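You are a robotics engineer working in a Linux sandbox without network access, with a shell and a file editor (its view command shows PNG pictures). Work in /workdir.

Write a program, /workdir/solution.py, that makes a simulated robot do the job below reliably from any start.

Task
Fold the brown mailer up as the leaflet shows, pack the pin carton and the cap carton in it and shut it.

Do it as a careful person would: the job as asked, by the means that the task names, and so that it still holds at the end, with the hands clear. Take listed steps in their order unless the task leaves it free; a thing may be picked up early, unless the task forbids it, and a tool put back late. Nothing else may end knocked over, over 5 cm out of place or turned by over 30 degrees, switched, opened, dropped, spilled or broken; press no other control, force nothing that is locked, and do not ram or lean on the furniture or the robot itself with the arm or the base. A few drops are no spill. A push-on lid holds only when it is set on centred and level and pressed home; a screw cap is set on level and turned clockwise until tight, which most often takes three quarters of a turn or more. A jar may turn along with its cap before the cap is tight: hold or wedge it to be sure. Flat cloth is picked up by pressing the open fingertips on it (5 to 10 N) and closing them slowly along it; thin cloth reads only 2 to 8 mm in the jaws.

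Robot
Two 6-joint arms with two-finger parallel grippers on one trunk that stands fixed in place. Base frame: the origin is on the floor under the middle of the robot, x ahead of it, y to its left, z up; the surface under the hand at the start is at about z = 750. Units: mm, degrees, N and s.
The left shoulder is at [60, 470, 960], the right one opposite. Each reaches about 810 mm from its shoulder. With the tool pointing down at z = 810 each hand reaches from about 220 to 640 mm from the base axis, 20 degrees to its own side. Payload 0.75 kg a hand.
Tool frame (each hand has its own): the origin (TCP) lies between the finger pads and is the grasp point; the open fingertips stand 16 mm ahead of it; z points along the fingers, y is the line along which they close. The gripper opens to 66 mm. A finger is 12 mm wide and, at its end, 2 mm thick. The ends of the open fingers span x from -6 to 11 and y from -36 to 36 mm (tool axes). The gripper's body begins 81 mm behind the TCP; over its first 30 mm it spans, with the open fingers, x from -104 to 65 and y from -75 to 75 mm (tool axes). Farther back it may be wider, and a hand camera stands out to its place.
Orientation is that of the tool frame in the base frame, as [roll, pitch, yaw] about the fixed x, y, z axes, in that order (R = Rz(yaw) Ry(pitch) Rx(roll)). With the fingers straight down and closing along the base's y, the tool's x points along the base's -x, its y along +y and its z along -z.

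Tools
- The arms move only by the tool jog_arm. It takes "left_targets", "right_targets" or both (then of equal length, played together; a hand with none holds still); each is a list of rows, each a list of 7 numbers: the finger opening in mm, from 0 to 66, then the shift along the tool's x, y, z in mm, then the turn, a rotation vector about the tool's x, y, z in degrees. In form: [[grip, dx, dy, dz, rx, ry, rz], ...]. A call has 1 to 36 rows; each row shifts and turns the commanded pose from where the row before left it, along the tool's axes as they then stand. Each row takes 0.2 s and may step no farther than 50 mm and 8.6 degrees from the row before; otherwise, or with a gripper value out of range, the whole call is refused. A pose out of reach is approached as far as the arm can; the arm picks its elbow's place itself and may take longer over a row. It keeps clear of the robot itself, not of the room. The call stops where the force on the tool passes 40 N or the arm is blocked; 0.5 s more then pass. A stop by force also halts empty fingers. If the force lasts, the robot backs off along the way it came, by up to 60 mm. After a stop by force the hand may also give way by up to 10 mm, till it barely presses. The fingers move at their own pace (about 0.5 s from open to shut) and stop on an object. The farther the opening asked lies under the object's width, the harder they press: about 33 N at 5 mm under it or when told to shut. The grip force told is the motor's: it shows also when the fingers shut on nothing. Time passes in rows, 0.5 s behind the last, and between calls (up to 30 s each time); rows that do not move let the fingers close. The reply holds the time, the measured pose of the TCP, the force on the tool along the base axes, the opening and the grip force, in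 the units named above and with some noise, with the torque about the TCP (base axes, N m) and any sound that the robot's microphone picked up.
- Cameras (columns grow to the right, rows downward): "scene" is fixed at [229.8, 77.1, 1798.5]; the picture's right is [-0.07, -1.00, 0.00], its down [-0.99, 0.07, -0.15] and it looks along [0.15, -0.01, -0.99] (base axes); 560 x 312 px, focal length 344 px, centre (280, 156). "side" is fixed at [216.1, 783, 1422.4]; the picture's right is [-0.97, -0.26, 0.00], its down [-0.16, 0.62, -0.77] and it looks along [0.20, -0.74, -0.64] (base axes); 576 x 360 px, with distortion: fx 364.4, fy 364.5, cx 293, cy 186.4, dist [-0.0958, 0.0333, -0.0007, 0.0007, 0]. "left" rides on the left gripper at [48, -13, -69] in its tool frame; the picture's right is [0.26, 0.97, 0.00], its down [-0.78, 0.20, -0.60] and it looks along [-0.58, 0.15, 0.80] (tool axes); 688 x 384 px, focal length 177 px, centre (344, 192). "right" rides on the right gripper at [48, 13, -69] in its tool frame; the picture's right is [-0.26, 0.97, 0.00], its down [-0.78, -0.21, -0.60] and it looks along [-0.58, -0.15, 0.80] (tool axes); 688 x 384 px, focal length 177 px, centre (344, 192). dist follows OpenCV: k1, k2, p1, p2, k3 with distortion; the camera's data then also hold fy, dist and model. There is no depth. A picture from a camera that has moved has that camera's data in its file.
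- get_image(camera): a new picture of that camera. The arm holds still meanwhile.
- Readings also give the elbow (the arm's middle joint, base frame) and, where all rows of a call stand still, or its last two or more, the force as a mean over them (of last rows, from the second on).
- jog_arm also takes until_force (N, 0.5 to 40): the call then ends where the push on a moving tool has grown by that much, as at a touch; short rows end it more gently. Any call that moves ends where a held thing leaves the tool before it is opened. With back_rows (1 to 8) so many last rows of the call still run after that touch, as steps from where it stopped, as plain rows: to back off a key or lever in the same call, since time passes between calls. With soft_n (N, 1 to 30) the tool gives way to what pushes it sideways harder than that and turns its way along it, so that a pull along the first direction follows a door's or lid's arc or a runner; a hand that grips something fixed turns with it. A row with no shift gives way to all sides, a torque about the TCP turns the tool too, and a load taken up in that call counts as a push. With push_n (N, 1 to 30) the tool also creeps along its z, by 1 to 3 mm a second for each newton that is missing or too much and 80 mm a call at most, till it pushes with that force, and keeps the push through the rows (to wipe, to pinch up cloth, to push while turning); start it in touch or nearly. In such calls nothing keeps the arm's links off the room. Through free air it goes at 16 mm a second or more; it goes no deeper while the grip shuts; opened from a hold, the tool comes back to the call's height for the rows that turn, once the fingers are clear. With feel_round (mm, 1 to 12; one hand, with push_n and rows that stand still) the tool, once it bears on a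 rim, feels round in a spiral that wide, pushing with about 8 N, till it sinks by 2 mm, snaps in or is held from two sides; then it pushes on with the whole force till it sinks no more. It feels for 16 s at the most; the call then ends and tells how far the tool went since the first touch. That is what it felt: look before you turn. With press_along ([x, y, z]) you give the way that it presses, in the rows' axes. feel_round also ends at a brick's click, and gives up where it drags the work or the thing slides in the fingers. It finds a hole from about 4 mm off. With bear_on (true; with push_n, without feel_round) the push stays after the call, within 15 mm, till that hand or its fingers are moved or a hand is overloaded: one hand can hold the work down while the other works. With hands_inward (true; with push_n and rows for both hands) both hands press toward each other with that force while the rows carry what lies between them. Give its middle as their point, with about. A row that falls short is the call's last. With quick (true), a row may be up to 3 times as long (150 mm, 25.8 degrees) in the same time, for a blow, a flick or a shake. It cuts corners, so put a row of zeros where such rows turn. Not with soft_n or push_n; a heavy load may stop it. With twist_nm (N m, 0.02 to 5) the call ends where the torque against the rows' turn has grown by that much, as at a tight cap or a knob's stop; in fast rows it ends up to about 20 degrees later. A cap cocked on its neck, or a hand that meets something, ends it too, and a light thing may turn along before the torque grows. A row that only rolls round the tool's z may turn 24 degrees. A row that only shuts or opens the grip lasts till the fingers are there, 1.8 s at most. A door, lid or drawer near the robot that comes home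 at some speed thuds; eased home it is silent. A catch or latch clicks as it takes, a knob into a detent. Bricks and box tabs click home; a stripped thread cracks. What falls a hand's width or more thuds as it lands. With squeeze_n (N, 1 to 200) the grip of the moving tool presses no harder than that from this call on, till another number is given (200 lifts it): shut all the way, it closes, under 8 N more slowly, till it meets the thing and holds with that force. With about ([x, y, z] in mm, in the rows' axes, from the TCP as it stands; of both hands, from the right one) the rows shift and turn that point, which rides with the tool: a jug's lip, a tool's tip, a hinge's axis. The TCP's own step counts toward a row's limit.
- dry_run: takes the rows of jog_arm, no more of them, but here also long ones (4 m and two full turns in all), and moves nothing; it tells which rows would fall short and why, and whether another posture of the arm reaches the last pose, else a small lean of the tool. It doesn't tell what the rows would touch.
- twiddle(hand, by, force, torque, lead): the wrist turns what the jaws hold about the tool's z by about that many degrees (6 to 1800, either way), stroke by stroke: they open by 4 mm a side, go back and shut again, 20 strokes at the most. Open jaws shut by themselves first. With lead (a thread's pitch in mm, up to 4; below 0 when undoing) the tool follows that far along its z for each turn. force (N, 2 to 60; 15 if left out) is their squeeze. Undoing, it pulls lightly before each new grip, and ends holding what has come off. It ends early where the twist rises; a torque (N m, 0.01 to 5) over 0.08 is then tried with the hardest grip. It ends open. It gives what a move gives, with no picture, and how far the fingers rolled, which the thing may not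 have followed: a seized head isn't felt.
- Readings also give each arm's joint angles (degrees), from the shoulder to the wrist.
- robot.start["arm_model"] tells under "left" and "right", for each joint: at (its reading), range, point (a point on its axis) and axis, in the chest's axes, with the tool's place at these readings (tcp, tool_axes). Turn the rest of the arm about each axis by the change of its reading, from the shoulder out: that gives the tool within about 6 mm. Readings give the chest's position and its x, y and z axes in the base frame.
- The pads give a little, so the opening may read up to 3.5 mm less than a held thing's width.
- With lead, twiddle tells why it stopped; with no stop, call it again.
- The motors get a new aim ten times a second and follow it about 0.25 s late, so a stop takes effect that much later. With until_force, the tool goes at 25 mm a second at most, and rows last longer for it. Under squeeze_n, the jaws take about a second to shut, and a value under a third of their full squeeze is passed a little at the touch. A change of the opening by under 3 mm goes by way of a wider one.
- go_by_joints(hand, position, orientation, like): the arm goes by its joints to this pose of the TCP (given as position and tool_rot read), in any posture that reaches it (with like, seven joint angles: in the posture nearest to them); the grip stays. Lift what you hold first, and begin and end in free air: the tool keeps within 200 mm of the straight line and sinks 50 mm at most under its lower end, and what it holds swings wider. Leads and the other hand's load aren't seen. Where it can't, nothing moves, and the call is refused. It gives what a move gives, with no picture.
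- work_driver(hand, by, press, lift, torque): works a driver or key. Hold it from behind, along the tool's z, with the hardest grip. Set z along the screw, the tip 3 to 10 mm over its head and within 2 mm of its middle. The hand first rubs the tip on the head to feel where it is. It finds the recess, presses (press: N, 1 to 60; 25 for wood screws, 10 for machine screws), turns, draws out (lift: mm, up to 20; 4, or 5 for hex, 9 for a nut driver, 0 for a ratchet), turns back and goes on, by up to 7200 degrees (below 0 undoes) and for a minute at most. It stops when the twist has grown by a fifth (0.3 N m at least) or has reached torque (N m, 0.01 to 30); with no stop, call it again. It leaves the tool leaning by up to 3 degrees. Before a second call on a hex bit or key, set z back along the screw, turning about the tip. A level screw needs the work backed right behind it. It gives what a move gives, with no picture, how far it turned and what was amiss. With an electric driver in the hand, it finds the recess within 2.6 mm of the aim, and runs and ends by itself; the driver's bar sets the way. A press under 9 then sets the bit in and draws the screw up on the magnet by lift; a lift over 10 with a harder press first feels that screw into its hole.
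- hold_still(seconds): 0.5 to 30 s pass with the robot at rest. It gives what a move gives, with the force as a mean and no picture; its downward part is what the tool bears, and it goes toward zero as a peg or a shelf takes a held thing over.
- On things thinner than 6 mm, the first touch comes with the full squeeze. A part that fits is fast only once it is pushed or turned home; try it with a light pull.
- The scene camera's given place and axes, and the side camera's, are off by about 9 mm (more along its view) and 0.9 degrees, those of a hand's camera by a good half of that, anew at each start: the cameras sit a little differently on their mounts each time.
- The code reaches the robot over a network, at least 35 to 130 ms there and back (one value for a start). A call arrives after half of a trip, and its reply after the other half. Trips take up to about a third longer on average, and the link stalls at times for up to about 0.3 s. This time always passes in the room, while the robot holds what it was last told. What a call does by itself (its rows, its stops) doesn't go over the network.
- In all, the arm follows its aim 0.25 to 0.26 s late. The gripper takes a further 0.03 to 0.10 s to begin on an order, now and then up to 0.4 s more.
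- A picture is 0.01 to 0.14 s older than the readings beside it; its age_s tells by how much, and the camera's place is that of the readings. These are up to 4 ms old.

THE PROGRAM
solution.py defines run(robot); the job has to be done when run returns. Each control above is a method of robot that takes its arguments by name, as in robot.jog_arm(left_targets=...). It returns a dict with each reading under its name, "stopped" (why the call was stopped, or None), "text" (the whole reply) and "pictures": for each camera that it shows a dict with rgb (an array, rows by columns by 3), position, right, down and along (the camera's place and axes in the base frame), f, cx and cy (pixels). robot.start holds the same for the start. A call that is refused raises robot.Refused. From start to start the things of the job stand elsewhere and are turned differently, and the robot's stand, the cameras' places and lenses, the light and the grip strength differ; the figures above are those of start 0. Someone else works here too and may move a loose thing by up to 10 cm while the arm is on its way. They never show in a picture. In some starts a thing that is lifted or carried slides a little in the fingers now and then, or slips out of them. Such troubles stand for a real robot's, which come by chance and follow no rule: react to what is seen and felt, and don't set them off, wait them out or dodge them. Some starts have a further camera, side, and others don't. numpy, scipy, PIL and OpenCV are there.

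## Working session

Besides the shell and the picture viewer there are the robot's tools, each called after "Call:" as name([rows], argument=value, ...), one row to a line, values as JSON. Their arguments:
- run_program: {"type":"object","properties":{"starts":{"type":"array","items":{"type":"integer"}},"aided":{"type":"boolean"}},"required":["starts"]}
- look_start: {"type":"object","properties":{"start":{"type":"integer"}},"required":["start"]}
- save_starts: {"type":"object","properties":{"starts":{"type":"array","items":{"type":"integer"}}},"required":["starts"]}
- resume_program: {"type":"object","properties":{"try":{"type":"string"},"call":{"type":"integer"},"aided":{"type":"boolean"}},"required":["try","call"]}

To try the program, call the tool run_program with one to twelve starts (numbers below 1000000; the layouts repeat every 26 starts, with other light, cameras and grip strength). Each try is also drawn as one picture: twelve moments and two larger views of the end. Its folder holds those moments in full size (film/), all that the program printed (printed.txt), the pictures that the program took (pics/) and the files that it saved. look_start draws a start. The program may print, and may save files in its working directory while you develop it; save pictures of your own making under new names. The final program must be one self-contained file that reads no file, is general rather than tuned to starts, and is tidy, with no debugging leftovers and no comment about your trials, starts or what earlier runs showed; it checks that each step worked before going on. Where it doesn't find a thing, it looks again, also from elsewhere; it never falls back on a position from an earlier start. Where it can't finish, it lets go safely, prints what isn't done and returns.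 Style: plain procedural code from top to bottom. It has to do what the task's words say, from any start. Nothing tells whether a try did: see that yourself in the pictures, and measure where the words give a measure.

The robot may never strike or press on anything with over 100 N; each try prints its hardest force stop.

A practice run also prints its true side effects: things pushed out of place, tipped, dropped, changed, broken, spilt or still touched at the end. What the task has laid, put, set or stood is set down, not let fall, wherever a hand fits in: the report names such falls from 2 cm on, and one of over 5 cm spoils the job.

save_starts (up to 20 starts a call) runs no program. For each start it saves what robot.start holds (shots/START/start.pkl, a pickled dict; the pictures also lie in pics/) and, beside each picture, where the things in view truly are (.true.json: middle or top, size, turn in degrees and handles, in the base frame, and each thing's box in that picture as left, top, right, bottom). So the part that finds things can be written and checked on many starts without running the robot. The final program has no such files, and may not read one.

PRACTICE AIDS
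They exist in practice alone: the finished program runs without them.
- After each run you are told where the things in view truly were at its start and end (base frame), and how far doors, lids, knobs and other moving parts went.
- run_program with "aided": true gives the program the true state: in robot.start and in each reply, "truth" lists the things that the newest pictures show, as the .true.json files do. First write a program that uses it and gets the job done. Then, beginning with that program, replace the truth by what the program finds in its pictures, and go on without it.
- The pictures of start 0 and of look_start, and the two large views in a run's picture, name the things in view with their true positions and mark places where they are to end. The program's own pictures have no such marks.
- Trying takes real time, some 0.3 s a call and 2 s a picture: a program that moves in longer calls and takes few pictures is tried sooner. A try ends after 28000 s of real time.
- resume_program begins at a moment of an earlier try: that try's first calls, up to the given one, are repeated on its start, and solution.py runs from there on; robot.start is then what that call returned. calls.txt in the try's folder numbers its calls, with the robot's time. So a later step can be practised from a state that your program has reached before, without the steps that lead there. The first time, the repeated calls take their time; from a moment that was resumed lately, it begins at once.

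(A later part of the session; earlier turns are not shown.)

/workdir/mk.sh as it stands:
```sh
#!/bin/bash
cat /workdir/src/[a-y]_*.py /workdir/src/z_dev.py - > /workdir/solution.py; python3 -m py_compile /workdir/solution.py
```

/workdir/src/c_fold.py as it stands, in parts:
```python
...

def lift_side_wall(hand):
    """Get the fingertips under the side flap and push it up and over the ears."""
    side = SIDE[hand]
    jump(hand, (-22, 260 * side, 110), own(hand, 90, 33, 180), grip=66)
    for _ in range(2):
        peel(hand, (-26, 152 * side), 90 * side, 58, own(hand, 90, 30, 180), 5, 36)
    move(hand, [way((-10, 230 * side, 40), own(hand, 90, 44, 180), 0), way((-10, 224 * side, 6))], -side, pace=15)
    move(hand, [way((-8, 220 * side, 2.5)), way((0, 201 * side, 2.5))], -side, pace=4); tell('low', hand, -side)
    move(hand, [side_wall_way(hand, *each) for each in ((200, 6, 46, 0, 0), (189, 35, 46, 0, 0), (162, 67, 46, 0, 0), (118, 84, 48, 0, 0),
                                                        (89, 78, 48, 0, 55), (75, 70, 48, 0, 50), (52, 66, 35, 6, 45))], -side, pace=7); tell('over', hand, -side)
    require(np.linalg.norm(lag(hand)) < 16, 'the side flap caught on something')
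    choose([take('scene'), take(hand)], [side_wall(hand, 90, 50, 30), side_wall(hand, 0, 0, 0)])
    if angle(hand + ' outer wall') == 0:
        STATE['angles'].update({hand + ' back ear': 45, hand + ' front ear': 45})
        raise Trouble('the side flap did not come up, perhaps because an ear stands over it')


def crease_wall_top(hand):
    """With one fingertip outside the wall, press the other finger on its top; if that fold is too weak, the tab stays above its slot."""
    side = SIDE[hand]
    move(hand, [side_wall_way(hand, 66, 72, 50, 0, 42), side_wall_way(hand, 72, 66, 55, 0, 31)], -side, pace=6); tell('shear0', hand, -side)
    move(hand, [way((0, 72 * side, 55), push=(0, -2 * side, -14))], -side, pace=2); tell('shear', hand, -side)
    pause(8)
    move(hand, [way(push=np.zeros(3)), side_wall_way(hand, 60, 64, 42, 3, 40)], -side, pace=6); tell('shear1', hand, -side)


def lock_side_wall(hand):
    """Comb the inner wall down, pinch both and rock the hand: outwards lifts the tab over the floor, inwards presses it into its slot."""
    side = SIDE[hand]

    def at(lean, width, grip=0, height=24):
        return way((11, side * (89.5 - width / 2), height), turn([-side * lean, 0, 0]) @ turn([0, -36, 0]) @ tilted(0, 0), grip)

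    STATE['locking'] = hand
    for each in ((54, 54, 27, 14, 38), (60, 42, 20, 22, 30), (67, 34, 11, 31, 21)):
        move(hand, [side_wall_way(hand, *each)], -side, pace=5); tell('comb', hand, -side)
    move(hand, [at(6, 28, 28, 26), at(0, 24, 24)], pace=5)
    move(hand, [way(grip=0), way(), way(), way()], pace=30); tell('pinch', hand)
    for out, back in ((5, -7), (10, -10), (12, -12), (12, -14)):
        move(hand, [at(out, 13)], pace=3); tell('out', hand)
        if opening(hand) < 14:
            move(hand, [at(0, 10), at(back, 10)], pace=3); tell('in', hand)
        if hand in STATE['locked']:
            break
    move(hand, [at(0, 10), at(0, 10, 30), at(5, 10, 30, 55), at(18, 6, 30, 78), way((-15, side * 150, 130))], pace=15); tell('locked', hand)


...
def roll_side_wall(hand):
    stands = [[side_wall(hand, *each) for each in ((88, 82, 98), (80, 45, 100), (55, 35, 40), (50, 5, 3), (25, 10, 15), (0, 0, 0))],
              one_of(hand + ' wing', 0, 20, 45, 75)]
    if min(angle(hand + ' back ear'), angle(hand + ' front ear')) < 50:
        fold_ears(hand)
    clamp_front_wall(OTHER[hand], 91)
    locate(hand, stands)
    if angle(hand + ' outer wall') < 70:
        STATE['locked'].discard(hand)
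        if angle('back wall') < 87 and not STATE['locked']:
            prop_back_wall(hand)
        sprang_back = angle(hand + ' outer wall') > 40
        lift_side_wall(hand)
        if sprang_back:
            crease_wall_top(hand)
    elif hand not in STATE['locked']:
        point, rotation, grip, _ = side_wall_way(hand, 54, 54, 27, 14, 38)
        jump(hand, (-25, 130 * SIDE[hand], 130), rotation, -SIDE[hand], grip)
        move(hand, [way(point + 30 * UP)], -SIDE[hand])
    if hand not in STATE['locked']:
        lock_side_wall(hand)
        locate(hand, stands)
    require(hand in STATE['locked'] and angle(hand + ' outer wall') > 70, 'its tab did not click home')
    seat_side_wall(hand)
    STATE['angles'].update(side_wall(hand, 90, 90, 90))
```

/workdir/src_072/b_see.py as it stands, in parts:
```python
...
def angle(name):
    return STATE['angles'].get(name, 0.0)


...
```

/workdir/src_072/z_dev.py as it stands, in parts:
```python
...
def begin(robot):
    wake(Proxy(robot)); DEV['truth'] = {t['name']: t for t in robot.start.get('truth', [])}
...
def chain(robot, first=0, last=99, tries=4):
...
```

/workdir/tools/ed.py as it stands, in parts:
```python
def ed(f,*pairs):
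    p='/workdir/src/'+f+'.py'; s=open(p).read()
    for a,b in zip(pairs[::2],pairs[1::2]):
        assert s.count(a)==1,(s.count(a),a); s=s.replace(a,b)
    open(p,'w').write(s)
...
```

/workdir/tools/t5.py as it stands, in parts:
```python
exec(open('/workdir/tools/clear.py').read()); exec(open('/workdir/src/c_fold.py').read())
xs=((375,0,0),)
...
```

```bash
cd /workdir; python3 - <<'E'
exec(open('/workdir/tools/ed.py').read())
s=open('src/c_fold.py').read()
i=s.index('def crease_wall_top'); j=s.index('def lock_side_wall')
s=s[:i]+s[j:]
open('src/c_fold.py','w').write(s)
ed('c_fold','''        sprang_back = angle(hand + ' outer wall') > 40
        lift_side_wall(hand)
        if sprang_back:
            crease_wall_top(hand)
''','''        lift_side_wall(hand)
''',
'''    """Get the fingertips under the side flap and push it up and over the ears."""''','''    """Get the fingertips under the side flap and push it up and over the ears.

    The peeling is kept slight: if the inner fold is broken in before the top one, the tab will not reach its slot."""''')
E
cat src/b_see.py
```

```text
# ---------------------------------------------------------------- the mailer's shape
# Its frame: the origin under the middle of the floor, a towards the lid, b to the left, z up.

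CARD = 2.6
OUTLINES = {
    'floor': [(-51.5, -88.2), (51.5, -88.2), (51.5, 88.2), (-51.5, 88.2)],
    'front wall': [(-51.5, 84.8), (-110.4, 84.8), (-110.4, 9), (-104, 7), (-100.5, 0), (-104, -7), (-110.4, -9),
                   (-110.4, -84.8), (-51.5, -84.8)],
    'back wall': [(51.5, -84.8), (110.4, -84.8), (110.4, 84.8), (51.5, 84.8)],
    'lid': [(110.4, -76.9), (210, -76.9), (210, 76.9), (110.4, 76.9)],
    'tuck flap': [(210, -73), (247, -73), (258, -68), (263, -57), (263, 57), (258, 68), (247, 73), (210, 73)],
}
HINGES = {'front wall': ('floor', 0, -51.5), 'back wall': ('floor', 0, 51.5), 'lid': ('back wall', 0, 110.4),
          'tuck flap': ('lid', 0, 210.0)}                 # parent, the axis across the crease, the crease's place
SIDE_PARTS = {
    'wing': ('lid', 76.9, [(114, 76.9), (203, 76.9), (203, 81), (186, 126), (160, 126), (140, 116), (124, 101), (114, 84)]),
    'back ear': ('back wall', 84.8, [(54.5, 84.8), (108.5, 84.8), (107, 104), (92, 130.6), (58, 130.6), (54.5, 126)]),
    'front ear': ('front wall', 84.8, [(-54.5, 84.8), (-108.5, 84.8), (-107, 104), (-92, 130.6), (-58, 130.6), (-54.5, 126)]),
    'outer wall': ('floor', 88.2, [(-51.5, 88.2), (51.5, 88.2), (51.5, 147.3), (-51.5, 147.3)]),
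    'wall top': ('outer wall', 147.3, [(-48.5, 147.3), (48.5, 147.3), (48.5, 154), (-48.5, 154)]),
    'inner wall': ('wall top', 154.0, [(-48.5, 154), (48.5, 154), (46.3, 210), (10, 210), (9, 212.4),
                                       (-9, 212.4), (-10, 210), (-46.3, 210)]),
}
for _side, _sign in SIDE.items():
    for _name, (_parent, _crease, _outline) in SIDE_PARTS.items():
        OUTLINES[_side + ' ' + _name] = [(a, _sign * b) for a, b in _outline]
        HINGES[_side + ' ' + _name] = (_side + ' ' + _parent if _parent in SIDE_PARTS else _parent, 1, _sign * _crease)


def edge_samples(outline):
    """Points along both rims of a panel, and the rim's direction at each."""
    corners = np.array(outline, float)
    points, directions = [], []
    for first, second in zip(corners, np.roll(corners, -1, 0)):
        length = np.linalg.norm(second - first)
        count = max(1, int(length / 4))
        for share in (np.arange(count) + 0.5) / count:
            for z in (0, CARD):
                points.append([*(first + share * (second - first)), z])
                directions.append([*((second - first) / length), 0])
    return np.array(points), np.array(directions)


SAMPLES = {name: edge_samples(outline) for name, outline in OUTLINES.items()}


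def panel_poses(angles):
    poses = {'floor': (np.eye(3), np.zeros(3))}
    for name, (parent, across, crease) in HINGES.items():
        angle = np.radians(angles.get(name, 0.0)) * np.sign(crease)
        fold = np.eye(3)
        fold[across, across] = fold[2, 2] = np.cos(angle)
        fold[2, across], fold[across, 2] = np.sin(angle), -np.sin(angle)
        pivot = np.array([0, 0, CARD / 2])
        pivot[across] = crease
        rotation, origin = poses[parent]
        poses[name] = (rotation @ fold, origin + rotation @ (pivot - fold @ pivot))
    return poses


def rim_points(angles, along=0.0):
    poses = panel_poses(angles)
    return np.vstack([(points + along * directions) @ poses[name][0].T + poses[name][1]
                      for name, (points, directions) in SAMPLES.items()])


# ---------------------------------------------------------------- seeing

def take(name):
    """A picture: brown is about 1 on card and 0 on the table, clear is 0 where the black robot hides the view."""
    return prepare(name, STATE['robot'].get_image(camera=name)['pictures'][name])


def prepare(name, picture):
    rgb, lens = picture['rgb'], (picture['f'], picture['cx'] - 0.5, picture['cy'] - 0.5)
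    if 'dist' in picture:
        given, wanted = (np.array([[lens[0], 0, lens[1]], [0, f, lens[2]], [0, 0, 1]]) for f in (picture['fy'], lens[0]))
        rgb = cv2.undistort(rgb, given, np.array(picture['dist']), None, wanted)
    smooth = cv2.GaussianBlur(rgb.astype(np.float32), (0, 0), 0.7) + 6
    warmth = np.log(smooth[..., 0] / smooth[..., 2])
    redness = np.log(smooth[..., 0] / smooth[..., 1])
    light = smooth.max(2)
    counts, edges = np.histogram(warmth[light > 80], np.arange(-0.4, 1.2, 0.02))
    counts = np.convolve(counts, [1, 2, 3, 2, 1], 'same')
    grey = edges[np.argmax(np.sqrt(counts[:-18] * (counts[18:] + 0.002 * counts.max())) * (counts[:-18] + 1) ** 0.1)] + 0.01
    table = (np.abs(warmth - grey) < 0.04) & (light > 80)
    brown = (warmth - grey) / 0.36
    daylight = np.percentile(light[table], 70)
    clear = light > np.where(brown > 0.7, 0.22, 0.5) * daylight
    view = dict(name=name, brown=brown, clear=clear.astype(np.float32), lens=lens,
                blue=np.clip((grey - warmth) / 0.6, 0, 1) * (light > 50),
                orange=np.clip((redness - np.median(redness[table]) - 0.03) / 0.35, 0, 1) * (light > 0.58 * daylight),
                axes=np.stack([picture['right'], picture['down'], picture['along']], 1), place=np.array(picture['position']))
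    if name in SIDE:
        place, axes = STATE[name]['camera']
        rotation = view['axes'] @ axes.T
        view['joints'] = inverse(name, view['place'] - rotation @ place, Rotation.from_matrix(rotation).as_matrix())
    elif 'scene' in STATE:
        view['axes'], view['place'] = STATE['scene']
    return view


def camera_of(view, box, offsets=None, mount=None):
    """The camera's axes, place and lens in the frame of a mailer that lies at box = (x, y, yaw)."""
    axes, place = view['axes'], view['place']
    if view['name'] in SIDE:
        arm = STATE[view['name']]
        mount = arm['mount'] if mount is None else mount
        position, rotation = forward(view['name'], view['joints'] + (arm['offsets'] if offsets is None else offsets))[:2]
        axes, place = rotation @ arm['camera'][1] @ turn(mount[3:]), position + rotation @ (arm['camera'][0] + mount[:3])
    back = turn([0, 0, -box[2]])
    return back @ axes, back @ (place - [box[0], box[1], TABLE]), view['lens']


def nudged(camera, by):
    return turn(by[3:6]) @ camera[0], camera[1] + by[:3], camera[2]


def project(camera, points):
    axes, place, (focal, column, row) = camera
    seen = (points - place) @ axes
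    return np.array([column, row]) + focal * seen[..., :2] / np.maximum(seen[..., 2:], 8), seen[..., 2]


def sample(image, pixels):
    return map_coordinates(image, [pixels[..., 1], pixels[..., 0]], order=1)


def silhouette(camera, angles, shape):
    poses = panel_poses(angles)
    mask = np.zeros(shape, np.uint8)
    for name, outline in OUTLINES.items():
        corners = np.array(outline, float)
        rim = np.vstack([np.linspace(a, b, 4, endpoint=False) for a, b in zip(corners, np.roll(corners, -1, 0))])
        for z in (0, CARD / 2, CARD):
            pixels = project(camera, np.c_[rim, np.full(len(rim), z)] @ poses[name][0].T + poses[name][1])[0]
            cv2.fillPoly(mask, [np.round(np.clip(pixels, -4000, 4000) * 8).astype(np.int32)], 1, shift=3)
    return mask.astype(np.float32)


def rim_matches(view, camera, angles, reach):
    """Pair the model's outline with the nearest card-to-table edges of the picture, within reach pixels."""
    pixels, depth = project(camera, rim_points(angles))
    tangent = project(camera, rim_points(angles, 1.0))[0] - pixels
    normal = tangent[:, ::-1] * [1, -1] / (np.linalg.norm(tangent, axis=1, keepdims=True) + 1e-9)
    mask = silhouette(camera, angles, view['brown'].shape)
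    step = sample(mask, pixels - 1.6 * normal) - sample(mask, pixels + 1.6 * normal)
    normal *= np.where(step < 0, -1, 1)[:, None]
    outer = np.nonzero((np.abs(step) > 0.6) & (depth > 20) & (sample(mask, pixels + 5 * normal) < 0.3)
                       & (sample(mask, pixels - 4 * normal) > 0.7))[0]
    span = np.arange(-reach - 3, reach + 5)
    lines = pixels[outer, None] + span[None, :, None] * normal[outer, None]
    brown, clear = sample(view['brown'], lines), sample(view['clear'], lines) > 0.9
    k = np.arange(3, len(span) - 4)
    edge = ((brown[:, k] >= 0.5) & (brown[:, k + 1] < 0.5) & (brown[:, k - 2] > 0.65) & (brown[:, k - 2] < 1.7)
            & (brown[:, k + 3] < 0.4) & clear[:, k - 2] & clear[:, k] & clear[:, k + 1] & clear[:, k + 3])
    offset = span[k] + (brown[:, k] - 0.5) / np.maximum(brown[:, k] - brown[:, k + 1], 1e-6)
    nearest = np.argmin(np.where(edge, np.abs(offset), 1e9), 1)
    rows = np.arange(len(outer))
    found = edge[rows, nearest]
    index = outer[found]
    visible = clear[:, reach] & clear[:, reach + 6]
    return index, normal[index], pixels[index] + offset[rows, nearest][found, None] * normal[index], outer[visible]


def misses(camera, points, matches):
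    index, normal, pixels = matches[:3]
    return ((project(camera, points[index])[0] - pixels) * normal).sum(1)


def fit_outline(views, model, spread, reaches=(30, 22, 16, 11, 8, 6, 4, 3, 3)):
    """Adjust the parameters of model(x) -> (cameras, angles), each within about its spread, to the pictures' edges."""
    spread = np.array(spread, float)
    x = np.zeros(len(spread))
    for reach in reaches:
        cameras, angles = model(x * spread)
        matches = [rim_matches(view, camera, angles, reach) for view, camera in zip(views, cameras)]

        def errors(trial):
            cameras, angles = model(trial * spread)
            points = rim_points(angles)
            return np.concatenate([misses(camera, points, each) for camera, each in zip(cameras, matches)])

        error = errors(x)
        slopes = np.stack([(errors(x + 0.01 * unit) - error) * 100 for unit in np.eye(len(x))], 1)
        step, scale = np.zeros(len(x)), max(1.0, reach / 4)
        for _ in range(4):
            weights = 1 / (1 + ((error + slopes @ step) / scale) ** 2) / (3 * scale) ** 2
            information = slopes.T @ (slopes * weights[:, None]) + np.eye(len(x))
            step = -np.linalg.solve(information, slopes.T @ (weights * error) + x)
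        x = x + step
    share = len(error) / max(40, sum(len(each[3]) for each in matches))
    return x * spread, share, matches


def plan_view(view, image, height, cell, centre, half):
    """An image laid out on a level plane of the base frame, half cells each way: rows run along x, columns along y."""
    x, y = np.mgrid[-half[0]:half[0] + 1, -half[1]:half[1] + 1] * cell + np.reshape(centre[:2], (2, 1, 1))
    pixels, depth = project(camera_of(view, np.zeros(3)), np.stack([x, y, np.full(x.shape, height)], -1))
    return (sample(image, pixels) * (depth > 20)).astype(np.float32)


def card_votes(view):
    return np.where((view['brown'] > 0.5) & (view['brown'] < 2.2), 1.0, -1.0) * view['clear']


def find_mailer(view, near, span, yaws):
    """Search a picture for the mailer, folded as it is thought to be, within span mm; gives (x, y, yaw) and a score."""
    reach = int(span / 4)
    plan = plan_view(view, card_votes(view), 0, 4.0, near, (85 + reach, 85 + reach))
    eye = camera_of(view, [*near[:2], 0])[1]
    poses = panel_poses(STATE['angles'])
    best = (-1e9, None)
    for yaw in yaws:
        shape = np.zeros((171, 171), np.float32)
        for name, outline in OUTLINES.items():
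            corners = (np.c_[outline, np.full(len(outline), CARD / 2)] @ poses[name][0].T + poses[name][1]) @ turn([0, 0, yaw]).T
            shadow = eye[:2] + (corners[:, :2] - eye[:2]) * eye[2] / (eye[2] - corners[:, 2:])
            cv2.fillPoly(shape, [np.round((shadow[:, ::-1] / 4 + 85) * 8).astype(np.int32)], 1, shift=3)
        scores = cv2.matchTemplate(plan, 1.5 * shape - 0.5 * cv2.dilate(shape, np.ones((11, 11))), cv2.TM_CCORR) / shape.sum()
        row, column = np.unravel_index(np.argmax(scores), scores.shape)
        if scores[row, column] > best[0]:
            best = (scores[row, column], np.array([near[0] + 4.0 * (row - reach), near[1] + 4.0 * (column - reach), yaw]))
    return best[1], best[0]


def sight_blank(view):
    """The flat blank's place as one picture gives it, that picture's edge matches and its camera; None if it is not seen well."""
    box, score = find_mailer(view, (370, 0), 260, range(-66, 67, 3))
    camera = camera_of(view, box)
    _, share, matches = fit_outline([view], lambda x: ([nudged(camera, x)], {}), [15, 15, 12, 4, 4, 4],
                                       (40, 30, 22, 16, 11, 8, 6, 4, 3, 3) if view['name'] in SIDE else (6, 4, 3, 2))
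    return (box, matches[0]) if score > 0.2 and share > 0.65 and len(matches[0][0]) > 100 else None


def calibrate_scene(view):
    """Correct the fixed camera's pose by the blank, whose place the hands' cameras have given."""
    camera = camera_of(view, STATE['box'])
    by, share, _ = fit_outline([view], lambda x: ([nudged(camera, x)], {}), [9, 9, 14, 0.9, 0.9, 0.9], (16, 12, 8, 6, 4, 3, 2, 2))
    axes, place, _ = nudged(camera, by)
    if share > 0.7:
        STATE['scene'] = (box_axes() @ axes, to_base(place))
    return share > 0.7


def overlap(views, box, angles):
    return sum((card_votes(view) * silhouette(camera_of(view, box), angles, view['brown'].shape)).sum() for view in views)


def fit_mailer(views, spreads):
    """Refine the mailer's place and the named fold angles; gives the share of its outline that was found."""
    box, angles, count = STATE['box'], STATE['angles'], len(views)

    def model(x):
        cameras = [nudged(camera_of(view, box + x[:3]), np.r_[x[3 + 3 * k:6 + 3 * k], 0, 0, 0]) for k, view in enumerate(views)]
        return cameras, {**angles, **{name: angles.get(name, 0) + by for name, by in zip(spreads, x[3 + 3 * count:])}}

    x, share, _ = fit_outline(views, model, [10, 10, 5] + [0.8] * 3 * count + list(spreads.values()), (9, 7, 5, 4, 3, 2, 2))
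    STATE.update(box=box + x[:3], angles=model(x)[1])
    return share


def solve_calibration(sightings):
    """Fit the blank's place and each arm's joint offsets and camera mount; gives each picture's mean miss."""
    spread = np.array([100, 100, 30] + [1.5, 1, 1, 4, 2, 3, 5, 5, 5, 0.6, 0.6, 0.6] * 2, float)
    start = np.r_[np.median([box for _, box, _ in sightings], 0), np.zeros(24)]
    points = rim_points({})

    def errors(x):
        own = {'left': x[3:15], 'right': x[15:]}
        return [misses(camera_of(view, x[:3], own[view['name']][:6], own[view['name']][6:]), points, matches)
                for view, _, matches in sightings]

    x = least_squares(lambda x: np.concatenate([each / 8 for each in errors(x)] + [(x - start) / spread]), start, x_scale=spread).x
    STATE['box'] = x[:3]
    STATE['left'].update(offsets=x[3:9], mount=x[9:15])
    STATE['right'].update(offsets=x[15:21], mount=x[21:])
    return [np.abs(each).mean() for each in errors(x)]


def calibrate():
    """Look at the flat blank from several postures of each arm, to learn where it lies and how arms and cameras misread."""
    postures = [((-60, 30, 130), 0, 0, 180), ((-30, 150, 75), 90, 45, 180), ((-30, 40, 100), 135, 35, 180),
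                ((0, 120, 105), 0, 0, 90), ((0, 100, 85), 90, 40, 90)]
    take_aim()
    for hand in SIDE:
        rest(hand)
    guess = (sight_blank(take('scene')) or [np.array([350.0, 0, 0])])[0]
    sightings = []
    for hand, side in SIDE.items():
        for (a, b, z), towards, lean, camera in postures:
            STATE['box'] = np.array([np.clip(guess[0], 330, 400), side * np.clip(side * guess[1], -20, 45), 0])
            jump(hand, (a, side * b, z), own(hand, towards, lean, camera), grip=66)
            view = take(hand)
            sighting = sight_blank(view)
            if sighting:
                sightings.append((view, *sighting))
                guess = sighting[0]
        rest(hand)
    while True:
        require(all(sum(view['name'] == hand for view, _, _ in sightings) >= 4 for hand in SIDE), 'the blank was not seen well enough')
        miss = solve_calibration(sightings)
        tell('cal %s %s' % (f0(miss, 1), f0(STATE['box'], 1)))
        if max(miss) < 1.5:
            break
        del sightings[int(np.argmax(miss))]
    STATE.pop('scene', None)
    require(calibrate_scene(take('scene')), 'the fixed camera does not show the blank where the hands saw it')


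def angle(name):
    return STATE['angles'].get(name, 0.0)


def choose(views, choices):
    """Of several sets of fold angles, adopt the one whose outline covers the card in the pictures best."""
    STATE['angles'] = max(({**STATE['angles'], **choice} for choice in choices), key=lambda each: overlap(views, STATE['box'], each))


def locate(hand=None, unsure=(), here=False):
    """Find the mailer anew, from above and with one hand's camera; unsure lists, for doubtful folds, how they may stand.

    Gives how far, in mm, it was from where it was thought to be."""
    if hand and not here:
        jump(hand, (10, 225 * SIDE[hand], 200), own(hand, 90, 50, 90), grip=66)
    views = [take(name) for name in ('scene', hand) if name]
    before = STATE['box']
    for choices in unsure:
        choose(views, choices)
    angles = STATE['angles']
    found = find_mailer(views[0], before, 132, before[2] + np.arange(-45, 46, 3))[0]
    moved = overlap(views[:1], found, angles) > 1.05 * overlap(views[:1], before, angles)
    fits = []
    for box in [before] + [found] * int(moved):
        STATE.update(box=box, angles=angles)
        spreads = {name: 4 for name in ('back wall', 'front wall') if angle(name) > 20}
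        if angle('back wall') > 20:
            spreads.update({name: 3 for name in ('lid', 'tuck flap', 'left wing', 'right wing')})
        for _ in range(2 if unsure else 1):
            for choices in unsure:
                choose(views, choices)
                spreads.update({name: 10 for name in choices[0] if name in spreads})
            share = fit_mailer(views, spreads)
        fits.append((share, STATE['box'], STATE['angles']))
    share, STATE['box'], STATE['angles'] = max(fits, key=lambda fit: fit[0])
    report(views, share)
    require(share > 0.45, 'the mailer is not seen as it should be')
    return np.linalg.norm((STATE['box'] - before) * [1, 1, 2])


def one_of(name, *angles):
    return [{name: each} for each in angles]


def check_place():
    """A last look before a hand comes down on the mailer."""
    require(locate() < 20, 'the mailer has moved')
```

```bash
cd /workdir; rm -rf src_077; cp -r src src_077; ./mk.sh <<'E'
def trial(robot):
    begin(robot); chain(robot,0,99,6)
E
```

```text
(no output)
```

Call:
run_program(starts=[48,49,52,55,56,61,62,64,65,66,69,70], aided=true)

```text
start 48: the program ran to its end; ended at 1223 s after 477 calls; force stops 1, the hardest at 40 N; side effects: none; picture: runs/077_start48/film.png
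truly, at the start (base frame, mm): brown mailer middle [370.0, -129.0, 751.0], turned -109.0 degrees; pin carton middle [535.0, 178.0, 758.0], turned 156.0 degrees; brown mailer inside top [374.0, -130.0, 753.0], turned -109.0 degrees; cap carton middle [441.0, -466.0, 759.0], turned -136.0 degrees; brown mailer left front ear middle [330.0, -1.0, 751.0], turned to -0.0 degrees (shut 90.0, open 0.0); brown mailer right outer wall middle [332.0, -240.0, 751.0], turned to -0.0 degrees (shut 90.0, open 0.0); brown mailer right wall top middle [321.0, -271.0, 751.0], turned to -0.0 degrees (shut 90.0, open 0.0); brown mailer right back ear middle [410.0, -256.0, 751.0], turned to 0.0 degrees (shut 90.0, open 0.0); brown mailer right inner wall middle [310.0, -301.0, 751.0], turned to -0.0 degrees (shut 90.0, open 0.0); brown mailer front wall middle [294.0, -102.0, 751.0], turned to 0.0 degrees (shut 90.0, open 0.0); brown mailer left outer wall middle [409.0, -17.0, 751.0], turned to -0.0 degrees (shut 90.0, open 0.0); brown mailer right front ear middle [260.0, -204.0, 751.0], turned to -0.0 degrees (shut 90.0, open 0.0); brown mailer right lid wing middle [490.0, -274.0, 751.0], turned to 0.0 degrees (shut 90.0, open 0.0); brown mailer left wall top middle [420.0, 14.0, 751.0], turned to -0.0 degrees (shut 90.0, open 0.0); brown mailer back wall middle [447.0, -155.0, 751.0], turned to -0.0 degrees (shut 90.0, open 0.0); brown mailer left inner wall middle [430.0, 44.0, 751.0], turned to -0.0 degrees (shut 90.0, open 0.0)
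truly, at the end (base frame, mm): brown mailer middle [387.0, -1.0, 751.0], turned -92.0 degrees; pin carton middle [389.0, 31.0, 761.0], turned -2.0 degrees; brown mailer inside top [391.0, -1.0, 753.0], turned -92.0 degrees; cap carton middle [388.0, -36.0, 762.0], turned 0.0 degrees; green plug middle [345.0, -655.0, 757.0], turned -90.0 degrees; red plug middle [417.0, -655.0, 757.0], turned -90.0 degrees; black plug middle [489.0, -653.0, 757.0], turned -90.0 degrees; white plug middle [381.0, -733.0, 757.0], turned -90.0 degrees; blue plug middle [453.0, -735.0, 757.0], turned -90.0 degrees; yellow plug middle [525.0, -735.0, 757.0], turned -90.0 degrees
truly, parts that move: brown mailer left front ear turns from 90 (shut) to 0 (open) degrees: -0 at the start, -8.1 to 140.8 on the way, 89.4 at the end; brown mailer right outer wall turns from 90 (shut) to 0 (open) degrees: -0 at the start, -1.5 to 90.4 on the way, 89.5 at the end; brown mailer right wall top turns from 90 (shut) to 0 (open) degrees: -0 at the start, -0.1 to 98.2 on the way, 92.4 at the end; brown mailer right back ear turns from 90 (shut) to 0 (open) degrees: 0 at the start, -29.7 to 144.3 on the way, 89.5 at the end; brown mailer right inner wall turns from 90 (shut) to 0 (open) degrees: -0 at the start, -0.2 to 109.1 on the way, 86.9 at the end; brown mailer front wall turns from 90 (shut) to 0 (open) degrees: 0 at the start, 0 to 138.7 on the way, 86.9 at the end; brown mailer left outer wall turns from 90 (shut) to 0 (open) degrees: -0 at the start, -0.1 to 90.4 on the way, 89.5 at the end; brown mailer right front ear turns from 90 (shut) to 0 (open) degrees: -0 at the start, -8.1 to 142.8 on the way, 89.4 at the end
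SUMMARY step 13 t 1222.8 real 1743 ['7:stopped in row 8 (left hand): the force on the too'] [1 3 1 y0]

start 49: the program ran to its end; ended at 1166 s after 465 calls; force stops 0; side effects: none; picture: runs/077_start49/film.png
truly, at the start (base frame, mm): brown mailer middle [371.0, 30.0, 751.0], turned -86.0 degrees; pin carton middle [373.0, 335.0, 758.0], turned -93.0 degrees; brown mailer inside top [375.0, 30.0, 753.0], turned -86.0 degrees; cap carton middle [301.0, -339.0, 759.0], turned -11.0 degrees; brown mailer right inner wall middle [383.0, -153.0, 751.0], turned to -0.0 degrees (shut 90.0, open 0.0); brown mailer right wall top middle [381.0, -121.0, 751.0], turned to -0.0 degrees (shut 90.0, open 0.0); brown mailer right front ear middle [299.0, -83.0, 751.0], turned to -0.0 degrees (shut 90.0, open 0.0); brown mailer right outer wall middle [379.0, -88.0, 751.0], turned to -0.0 degrees (shut 90.0, open 0.0); brown mailer left front ear middle [284.0, 132.0, 751.0], turned to -0.0 degrees (shut 90.0, open 0.0); brown mailer left outer wall middle [363.0, 147.0, 751.0], turned to -0.0 degrees (shut 90.0, open 0.0); brown mailer left wall top middle [360.0, 180.0, 751.0], turned to -0.0 degrees (shut 90.0, open 0.0); brown mailer left inner wall middle [358.0, 212.0, 751.0], turned to -0.0 degrees (shut 90.0, open 0.0); brown mailer right back ear middle [457.0, -72.0, 751.0], turned to 0.0 degrees (shut 90.0, open 0.0); brown mailer left back ear middle [443.0, 142.0, 751.0], turned to 0.0 degrees (shut 90.0, open 0.0); brown mailer front wall middle [290.0, 24.0, 751.0], turned to 0.0 degrees (shut 90.0, open 0.0); brown mailer back wall middle [452.0, 35.0, 751.0], turned to -0.0 degrees (shut 90.0, open 0.0)
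truly, at the end (base frame, mm): brown mailer middle [392.0, 7.0, 751.0], turned -88.0 degrees; pin carton middle [391.0, 40.0, 761.0], turned -177.0 degrees; brown mailer inside top [396.0, 7.0, 753.0], turned -88.0 degrees; cap carton middle [396.0, -24.0, 762.0], turned 2.0 degrees; green plug middle [295.0, -555.0, 757.0], turned -90.0 degrees; red plug middle [367.0, -555.0, 757.0], turned -90.0 degrees; white plug middle [331.0, -633.0, 757.0], turned -90.0 degrees; black plug middle [439.0, -553.0, 757.0], turned -90.0 degrees; blue plug middle [403.0, -635.0, 757.0], turned -90.0 degrees; yellow plug middle [475.0, -635.0, 757.0], turned -90.0 degrees
truly, parts that move: brown mailer right inner wall turns from 90 (shut) to 0 (open) degrees: -0 at the start, -0.4 to 108.6 on the way, 90.4 at the end; brown mailer right wall top turns from 90 (shut) to 0 (open) degrees: -0 at the start, -0.8 to 98.2 on the way, 88.9 at the end; brown mailer right front ear turns from 90 (shut) to 0 (open) degrees: -0 at the start, -9.6 to 140.3 on the way, 89.4 at the end; brown mailer right outer wall turns from 90 (shut) to 0 (open) degrees: -0 at the start, -1.5 to 90.4 on the way, 89.5 at the end; brown mailer left front ear turns from 90 (shut) to 0 (open) degrees: -0 at the start, -9.6 to 138.1 on the way, 89.4 at the end; brown mailer left outer wall turns from 90 (shut) to 0 (open) degrees: -0 at the start, -0.1 to 90.4 on the way, 89.5 at the end; brown mailer left wall top turns from 90 (shut) to 0 (open) degrees: -0 at the start, -0 to 98.3 on the way, 91 at the end; brown mailer left inner wall turns from 90 (shut) to 0 (open) degrees: -0 at the start, -0.1 to 116.9 on the way, 88.3 at the end
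SUMMARY step 13 t 1166.0 real 1652  [-2 5 1 y0]

start 52: the program ran to its end; ended at 1622 s after 661 calls; force stops 1, the hardest at 40 N; side effects: none; picture: runs/077_start52/film.png
truly, at the start (base frame, mm): brown mailer middle [386.0, 25.0, 751.0], turned -61.0 degrees; pin carton middle [337.0, 367.0, 758.0], turned -127.0 degrees; brown mailer inside top [390.0, 27.0, 753.0], turned -61.0 degrees; cap carton middle [390.0, -240.0, 759.0], turned -34.0 degrees; brown mailer right front ear middle [368.0, -107.0, 751.0], turned to -0.0 degrees (shut 90.0, open 0.0); brown mailer front wall middle [315.0, -14.0, 751.0], turned to 0.0 degrees (shut 90.0, open 0.0); brown mailer right outer wall middle [443.0, -78.0, 751.0], turned to -0.0 degrees (shut 90.0, open 0.0); brown mailer right wall top middle [459.0, -107.0, 751.0], turned to -0.0 degrees (shut 90.0, open 0.0); brown mailer right inner wall middle [474.0, -135.0, 751.0], turned to -0.0 degrees (shut 90.0, open 0.0); brown mailer right back ear middle [508.0, -31.0, 751.0], turned to 0.0 degrees (shut 90.0, open 0.0); brown mailer left front ear middle [265.0, 81.0, 751.0], turned to -0.0 degrees (shut 90.0, open 0.0); brown mailer back wall middle [457.0, 64.0, 751.0], turned to -0.0 degrees (shut 90.0, open 0.0); brown mailer left inner wall middle [298.0, 185.0, 751.0], turned to -0.0 degrees (shut 90.0, open 0.0); brown mailer left outer wall middle [329.0, 129.0, 751.0], turned to -0.0 degrees (shut 90.0, open 0.0); brown mailer left wall top middle [313.0, 157.0, 751.0], turned to -0.0 degrees (shut 90.0, open 0.0); brown mailer left back ear middle [404.0, 158.0, 751.0], turned to 0.0 degrees (shut 90.0, open 0.0)
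truly, at the end (base frame, mm): brown mailer middle [365.0, 10.0, 751.0], turned -93.0 degrees; pin carton middle [464.0, 363.0, 758.0], turned -139.0 degrees; brown mailer inside top [369.0, 9.0, 753.0], turned -93.0 degrees; cap carton middle [468.0, -313.0, 759.0], turned -40.0 degrees; green plug middle [295.0, -505.0, 757.0], turned -90.0 degrees; red plug middle [367.0, -505.0, 757.0], turned -90.0 degrees; white plug middle [331.0, -583.0, 757.0], turned -90.0 degrees; blue plug middle [403.0, -585.0, 757.0], turned -90.0 degrees; black plug middle [439.0, -503.0, 757.0], turned -90.0 degrees; yellow plug middle [475.0, -585.0, 757.0], turned -90.0 degrees; brown mailer right wall top middle [359.0, -116.0, 801.0], turned to 35.6 degrees (shut 90.0, open 0.0)
truly, parts that move: brown mailer right front ear turns from 90 (shut) to 0 (open) degrees: -0 at the start, -11.5 to 141.9 on the way, 85.6 at the end; brown mailer front wall turns from 90 (shut) to 0 (open) degrees: 0 at the start, 0 to 140.4 on the way, 89.1 at the end; brown mailer right outer wall turns from 90 (shut) to 0 (open) degrees: -0 at the start, -1.5 to 90.5 on the way, 51.1 at the end; brown mailer right wall top turns from 90 (shut) to 0 (open) degrees: -0 at the start, -0.4 to 62.9 on the way, 35.6 at the end; brown mailer right inner wall turns from 90 (shut) to 0 (open) degrees: -0 at the start, -0.4 to 139.8 on the way, 80.1 at the end; brown mailer right back ear turns from 90 (shut) to 0 (open) degrees: 0 at the start, -29.9 to 142.5 on the way, 84.1 at the end; brown mailer left front ear turns from 90 (shut) to 0 (open) degrees: -0 at the start, -11.5 to 141.7 on the way, 89.4 at the end; brown mailer back wall turns from 90 (shut) to 0 (open) degrees: -0 at the start, -0 to 148.8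 on the way, 87.2 at the end
SUMMARY step 8 t 1621.9 real 2314 ['7:stopped in row 8 (left hand): the force on the too', '8:its tab did not click home', '8:its tab did not click home', '8:its tab did not click home', '8:its tab did not click home', '8:its tab did not click home', '8:its tab did not click home'] [-3 4 1 y0] Rtop=36

start 55: the program ran to its end; ended at 1216 s after 481 calls; force stops 0; side effects: none; picture: runs/077_start55/film.png
truly, at the start (base frame, mm): brown mailer middle [359.0, -51.0, 751.0], turned -94.0 degrees; pin carton middle [306.0, 294.0, 758.0], turned 57.0 degrees; brown mailer inside top [363.0, -51.0, 753.0], turned -94.0 degrees; cap carton middle [465.0, -283.0, 759.0], turned 7.0 degrees; brown mailer left inner wall middle [370.0, 131.0, 751.0], turned to -0.0 degrees (shut 90.0, open 0.0); brown mailer left wall top middle [368.0, 99.0, 751.0], turned to -0.0 degrees (shut 90.0, open 0.0); brown mailer left outer wall middle [366.0, 67.0, 751.0], turned to -0.0 degrees (shut 90.0, open 0.0); brown mailer left front ear middle [286.0, 61.0, 751.0], turned to -0.0 degrees (shut 90.0, open 0.0); brown mailer left back ear middle [445.0, 51.0, 751.0], turned to 0.0 degrees (shut 90.0, open 0.0); brown mailer right front ear middle [273.0, -153.0, 751.0], turned to -0.0 degrees (shut 90.0, open 0.0); brown mailer right outer wall middle [351.0, -169.0, 751.0], turned to -0.0 degrees (shut 90.0, open 0.0); brown mailer right wall top middle [349.0, -202.0, 751.0], turned to -0.0 degrees (shut 90.0, open 0.0); brown mailer right inner wall middle [347.0, -234.0, 751.0], turned to -0.0 degrees (shut 90.0, open 0.0); brown mailer front wall middle [278.0, -46.0, 751.0], turned to 0.0 degrees (shut 90.0, open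 0.0); brown mailer right back ear middle [431.0, -163.0, 751.0], turned to 0.0 degrees (shut 90.0, open 0.0); brown mailer back wall middle [440.0, -56.0, 751.0], turned to -0.0 degrees (shut 90.0, open 0.0)
truly, at the end (base frame, mm): brown mailer middle [389.0, -4.0, 751.0], turned -93.0 degrees; pin carton middle [390.0, 28.0, 761.0], turned -4.0 degrees; brown mailer inside top [393.0, -4.0, 753.0], turned -93.0 degrees; cap carton middle [386.0, -35.0, 762.0], turned -5.0 degrees; green plug middle [295.0, -555.0, 757.0], turned -90.0 degrees; red plug middle [367.0, -555.0, 757.0], turned -90.0 degrees; white plug middle [331.0, -633.0, 757.0], turned -90.0 degrees; black plug middle [439.0, -553.0, 757.0], turned -90.0 degrees; blue plug middle [403.0, -635.0, 757.0], turned -90.0 degrees; yellow plug middle [475.0, -635.0, 757.0], turned -90.0 degrees
truly, parts that move: brown mailer left inner wall turns from 90 (shut) to 0 (open) degrees: -0 at the start, -0.1 to 118.5 on the way, 95.9 at the end; brown mailer left wall top turns from 90 (shut) to 0 (open) degrees: -0 at the start, -0.2 to 98.3 on the way, 83.4 at the end; brown mailer left outer wall turns from 90 (shut) to 0 (open) degrees: -0 at the start, -0.1 to 90.4 on the way, 89.6 at the end; brown mailer left front ear turns from 90 (shut) to 0 (open) degrees: -0 at the start, -7.2 to 137 on the way, 89.4 at the end; brown mailer left back ear turns from 90 (shut) to 0 (open) degrees: 0 at the start, -36.1 to 144 on the way, 89.5 at the end; brown mailer right front ear turns from 90 (shut) to 0 (open) degrees: -0 at the start, -7.2 to 144.3 on the way, 89.4 at the end; brown mailer right outer wall turns from 90 (shut) to 0 (open) degrees: -0 at the start, -1.1 to 90.4 on the way, 89.5 at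 the end; brown mailer right wall top turns from 90 (shut) to 0 (open) degrees: -0 at the start, -0.6 to 98.2 on the way, 84.1 at the end
SUMMARY step 13 t 1216.0 real 1795 ['1:a carton slipped out of the fingers'] [2 -3 1 y-1]

start 56: the program ran to its end; ended at 1162 s after 462 calls; force stops 0; side effects: none; picture: runs/077_start56/film.png
truly, at the start (base frame, mm): brown mailer middle [307.0, 38.0, 751.0], turned -110.0 degrees; pin carton middle [419.0, 331.0, 758.0], turned -1.0 degrees; brown mailer inside top [311.0, 37.0, 753.0], turned -110.0 degrees; cap carton middle [497.0, -163.0, 759.0], turned 172.0 degrees; brown mailer right back ear middle [346.0, -90.0, 751.0], turned to 0.0 degrees (shut 90.0, open 0.0); brown mailer right outer wall middle [267.0, -73.0, 751.0], turned to -0.0 degrees (shut 90.0, open 0.0); brown mailer right lid wing middle [425.0, -109.0, 751.0], turned to 0.0 degrees (shut 90.0, open 0.0); brown mailer right wall top middle [256.0, -104.0, 751.0], turned to -0.0 degrees (shut 90.0, open 0.0); brown mailer right inner wall middle [245.0, -134.0, 751.0], turned to -0.0 degrees (shut 90.0, open 0.0); brown mailer back wall middle [383.0, 11.0, 751.0], turned to -0.0 degrees (shut 90.0, open 0.0); brown mailer lid middle [458.0, -16.0, 751.0], turned to -0.0 degrees (shut 90.0, open 0.0); brown mailer left inner wall middle [369.0, 210.0, 751.0], turned to -0.0 degrees (shut 90.0, open 0.0); brown mailer right front ear middle [196.0, -36.0, 751.0], turned to -0.0 degrees (shut 90.0, open 0.0); brown mailer left wall top middle [358.0, 180.0, 751.0], turned to -0.0 degrees (shut 90.0, open 0.0); brown mailer left outer wall middle [347.0, 149.0, 751.0], turned to -0.0 degrees (shut 90.0, open 0.0);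 brown mailer tuck flap middle [529.0, -41.0, 751.0], turned to -0.0 degrees (shut 90.0, open 0.0)
truly, at the end (base frame, mm): brown mailer middle [392.0, 10.0, 751.0], turned -91.0 degrees; pin carton middle [392.0, 43.0, 761.0], turned -2.0 degrees; brown mailer inside top [396.0, 10.0, 753.0], turned -91.0 degrees; cap carton middle [391.0, -24.0, 762.0], turned -180.0 degrees; green plug middle [295.0, -555.0, 757.0], turned -90.0 degrees; red plug middle [367.0, -555.0, 757.0], turned -90.0 degrees; white plug middle [331.0, -633.0, 757.0], turned -90.0 degrees; black plug middle [439.0, -553.0, 757.0], turned -90.0 degrees; blue plug middle [403.0, -635.0, 757.0], turned -90.0 degrees; yellow plug middle [475.0, -635.0, 757.0], turned -90.0 degrees
truly, parts that move: brown mailer right back ear turns from 90 (shut) to 0 (open) degrees: 0 at the start, -30.6 to 144.2 on the way, 89.5 at the end; brown mailer right outer wall turns from 90 (shut) to 0 (open) degrees: -0 at the start, -1.4 to 90.4 on the way, 89.5 at the end; brown mailer right lid wing turns from 90 (shut) to 0 (open) degrees: 0 at the start, -10.6 to 158.6 on the way, 93.3 at the end; brown mailer right wall top turns from 90 (shut) to 0 (open) degrees: -0 at the start, -0.3 to 98.4 on the way, 92.6 at the end; brown mailer right inner wall turns from 90 (shut) to 0 (open) degrees: -0 at the start, -0.2 to 109.9 on the way, 86.7 at the end; brown mailer back wall turns from 90 (shut) to 0 (open) degrees: -0 at the start, -0 to 148.9 on the way, 91.3 at the end; brown mailer lid turns from 90 (shut) to 0 (open) degrees: -0 at the start, -2.7 to 91.4 on the way, 91.4 at the end; brown mailer left inner wall turns from 90 (shut) to 0 (open) degrees: -0 at the start, -0.1 to 109 on the way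, 86.6 at the end
SUMMARY step 13 t 1162.0 real 1725  [1 2 1 y1]

start 61: the program ran to its end; ended at 1136 s after 454 calls; force stops 0; side effects: none; picture: runs/077_start61/film.png
truly, at the start (base frame, mm): brown mailer middle [355.0, -44.0, 751.0], turned -77.0 degrees; pin carton middle [342.0, 241.0, 758.0], turned -112.0 degrees; brown mailer inside top [359.0, -43.0, 753.0], turned -77.0 degrees; cap carton middle [569.0, -387.0, 759.0], turned 65.0 degrees; brown mailer left front ear middle [254.0, 44.0, 751.0], turned to -0.0 degrees (shut 90.0, open 0.0); brown mailer left outer wall middle [329.0, 71.0, 751.0], turned to -0.0 degrees (shut 90.0, open 0.0); brown mailer left wall top middle [322.0, 103.0, 751.0], turned to -0.0 degrees (shut 90.0, open 0.0); brown mailer left inner wall middle [315.0, 135.0, 751.0], turned to -0.0 degrees (shut 90.0, open 0.0); white plug middle [381.0, -683.0, 757.0], turned -90.0 degrees; brown mailer front wall middle [277.0, -62.0, 751.0], turned to 0.0 degrees (shut 90.0, open 0.0); brown mailer left back ear middle [409.0, 78.0, 751.0], turned to 0.0 degrees (shut 90.0, open 0.0); green plug middle [345.0, -605.0, 757.0], turned -90.0 degrees; blue plug middle [453.0, -685.0, 757.0], turned -90.0 degrees; brown mailer back wall middle [434.0, -26.0, 751.0], turned to -0.0 degrees (shut 90.0, open 0.0); brown mailer left lid wing middle [490.0, 87.0, 751.0], turned to 0.0 degrees (shut 90.0, open 0.0); brown mailer right front ear middle [301.0, -166.0, 751.0], turned to -0.0 degrees (shut 90.0, open 0.0)
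truly, at the end (base frame, mm): brown mailer middle [385.0, -5.0, 751.0], turned -92.0 degrees; pin carton middle [390.0, 30.0, 761.0], turned 176.0 degrees; brown mailer inside top [389.0, -5.0, 753.0], turned -92.0 degrees; cap carton middle [389.0, -39.0, 762.0], turned 178.0 degrees; green plug middle [345.0, -605.0, 757.0], turned -90.0 degrees; red plug middle [417.0, -605.0, 757.0], turned -90.0 degrees; white plug middle [381.0, -683.0, 757.0], turned -90.0 degrees; black plug middle [489.0, -603.0, 757.0], turned -90.0 degrees; blue plug middle [453.0, -685.0, 757.0], turned -90.0 degrees; yellow plug middle [525.0, -685.0, 757.0], turned -90.0 degrees
truly, parts that move: brown mailer left front ear turns from 90 (shut) to 0 (open) degrees: -0 at the start, -13.7 to 137.4 on the way, 89.4 at the end; brown mailer left outer wall turns from 90 (shut) to 0 (open) degrees: -0 at the start, -0.1 to 90.4 on the way, 89.5 at the end; brown mailer left wall top turns from 90 (shut) to 0 (open) degrees: -0 at the start, -0.4 to 98.3 on the way, 92.9 at the end; brown mailer left inner wall turns from 90 (shut) to 0 (open) degrees: -0 at the start, -0.3 to 109.7 on the way, 86.4 at the end; brown mailer front wall turns from 90 (shut) to 0 (open) degrees: 0 at the start, 0 to 141.4 on the way, 86.9 at the end; brown mailer left back ear turns from 90 (shut) to 0 (open) degrees: 0 at the start, -43.6 to 146.3 on the way, 89.5 at the end; brown mailer back wall turns from 90 (shut) to 0 (open) degrees: -0 at the start, -0 to 152.1 on the way, 91.3 at the end; brown mailer left lid wing turns from 90 (shut) to 0 (open) degrees: 0 at the start, 0 to 158 on the way, 89 at the end
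SUMMARY step 13 t 1136.3 real 1615  [0 -4 1 y0]

start 62: the program ran to its end; ended at 1166 s after 468 calls; force stops 0; side effects: none; picture: runs/077_start62/film.png
truly, at the start (base frame, mm): brown mailer middle [361.0, 147.0, 751.0], turned -116.0 degrees; pin carton middle [364.0, 397.0, 758.0], turned 87.0 degrees; brown mailer inside top [365.0, 146.0, 753.0], turned -116.0 degrees; cap carton middle [528.0, -188.0, 759.0], turned -79.0 degrees; brown mailer right back ear middle [385.0, 16.0, 751.0], turned to 0.0 degrees (shut 90.0, open 0.0); brown mailer right wall top middle [295.0, 12.0, 751.0], turned to -0.0 degrees (shut 90.0, open 0.0); brown mailer right inner wall middle [281.0, -17.0, 751.0], turned to -0.0 degrees (shut 90.0, open 0.0); brown mailer right outer wall middle [309.0, 42.0, 751.0], turned to -0.0 degrees (shut 90.0, open 0.0); brown mailer right lid wing middle [462.0, -12.0, 751.0], turned to 0.0 degrees (shut 90.0, open 0.0); brown mailer right front ear middle [242.0, 86.0, 751.0], turned to -0.0 degrees (shut 90.0, open 0.0); brown mailer back wall middle [434.0, 112.0, 751.0], turned to -0.0 degrees (shut 90.0, open 0.0); brown mailer lid middle [505.0, 77.0, 751.0], turned to -0.0 degrees (shut 90.0, open 0.0); brown mailer front wall middle [289.0, 183.0, 751.0], turned to 0.0 degrees (shut 90.0, open 0.0); brown mailer tuck flap middle [573.0, 44.0, 751.0], turned to -0.0 degrees (shut 90.0, open 0.0); brown mailer left front ear middle [337.0, 279.0, 751.0], turned to -0.0 degrees (shut 90.0, open 0.0); brown mailer left back ear middle [480.0, 209.0, 751.0], turned to 0.0 degrees (shut 90.0, open 0.0)
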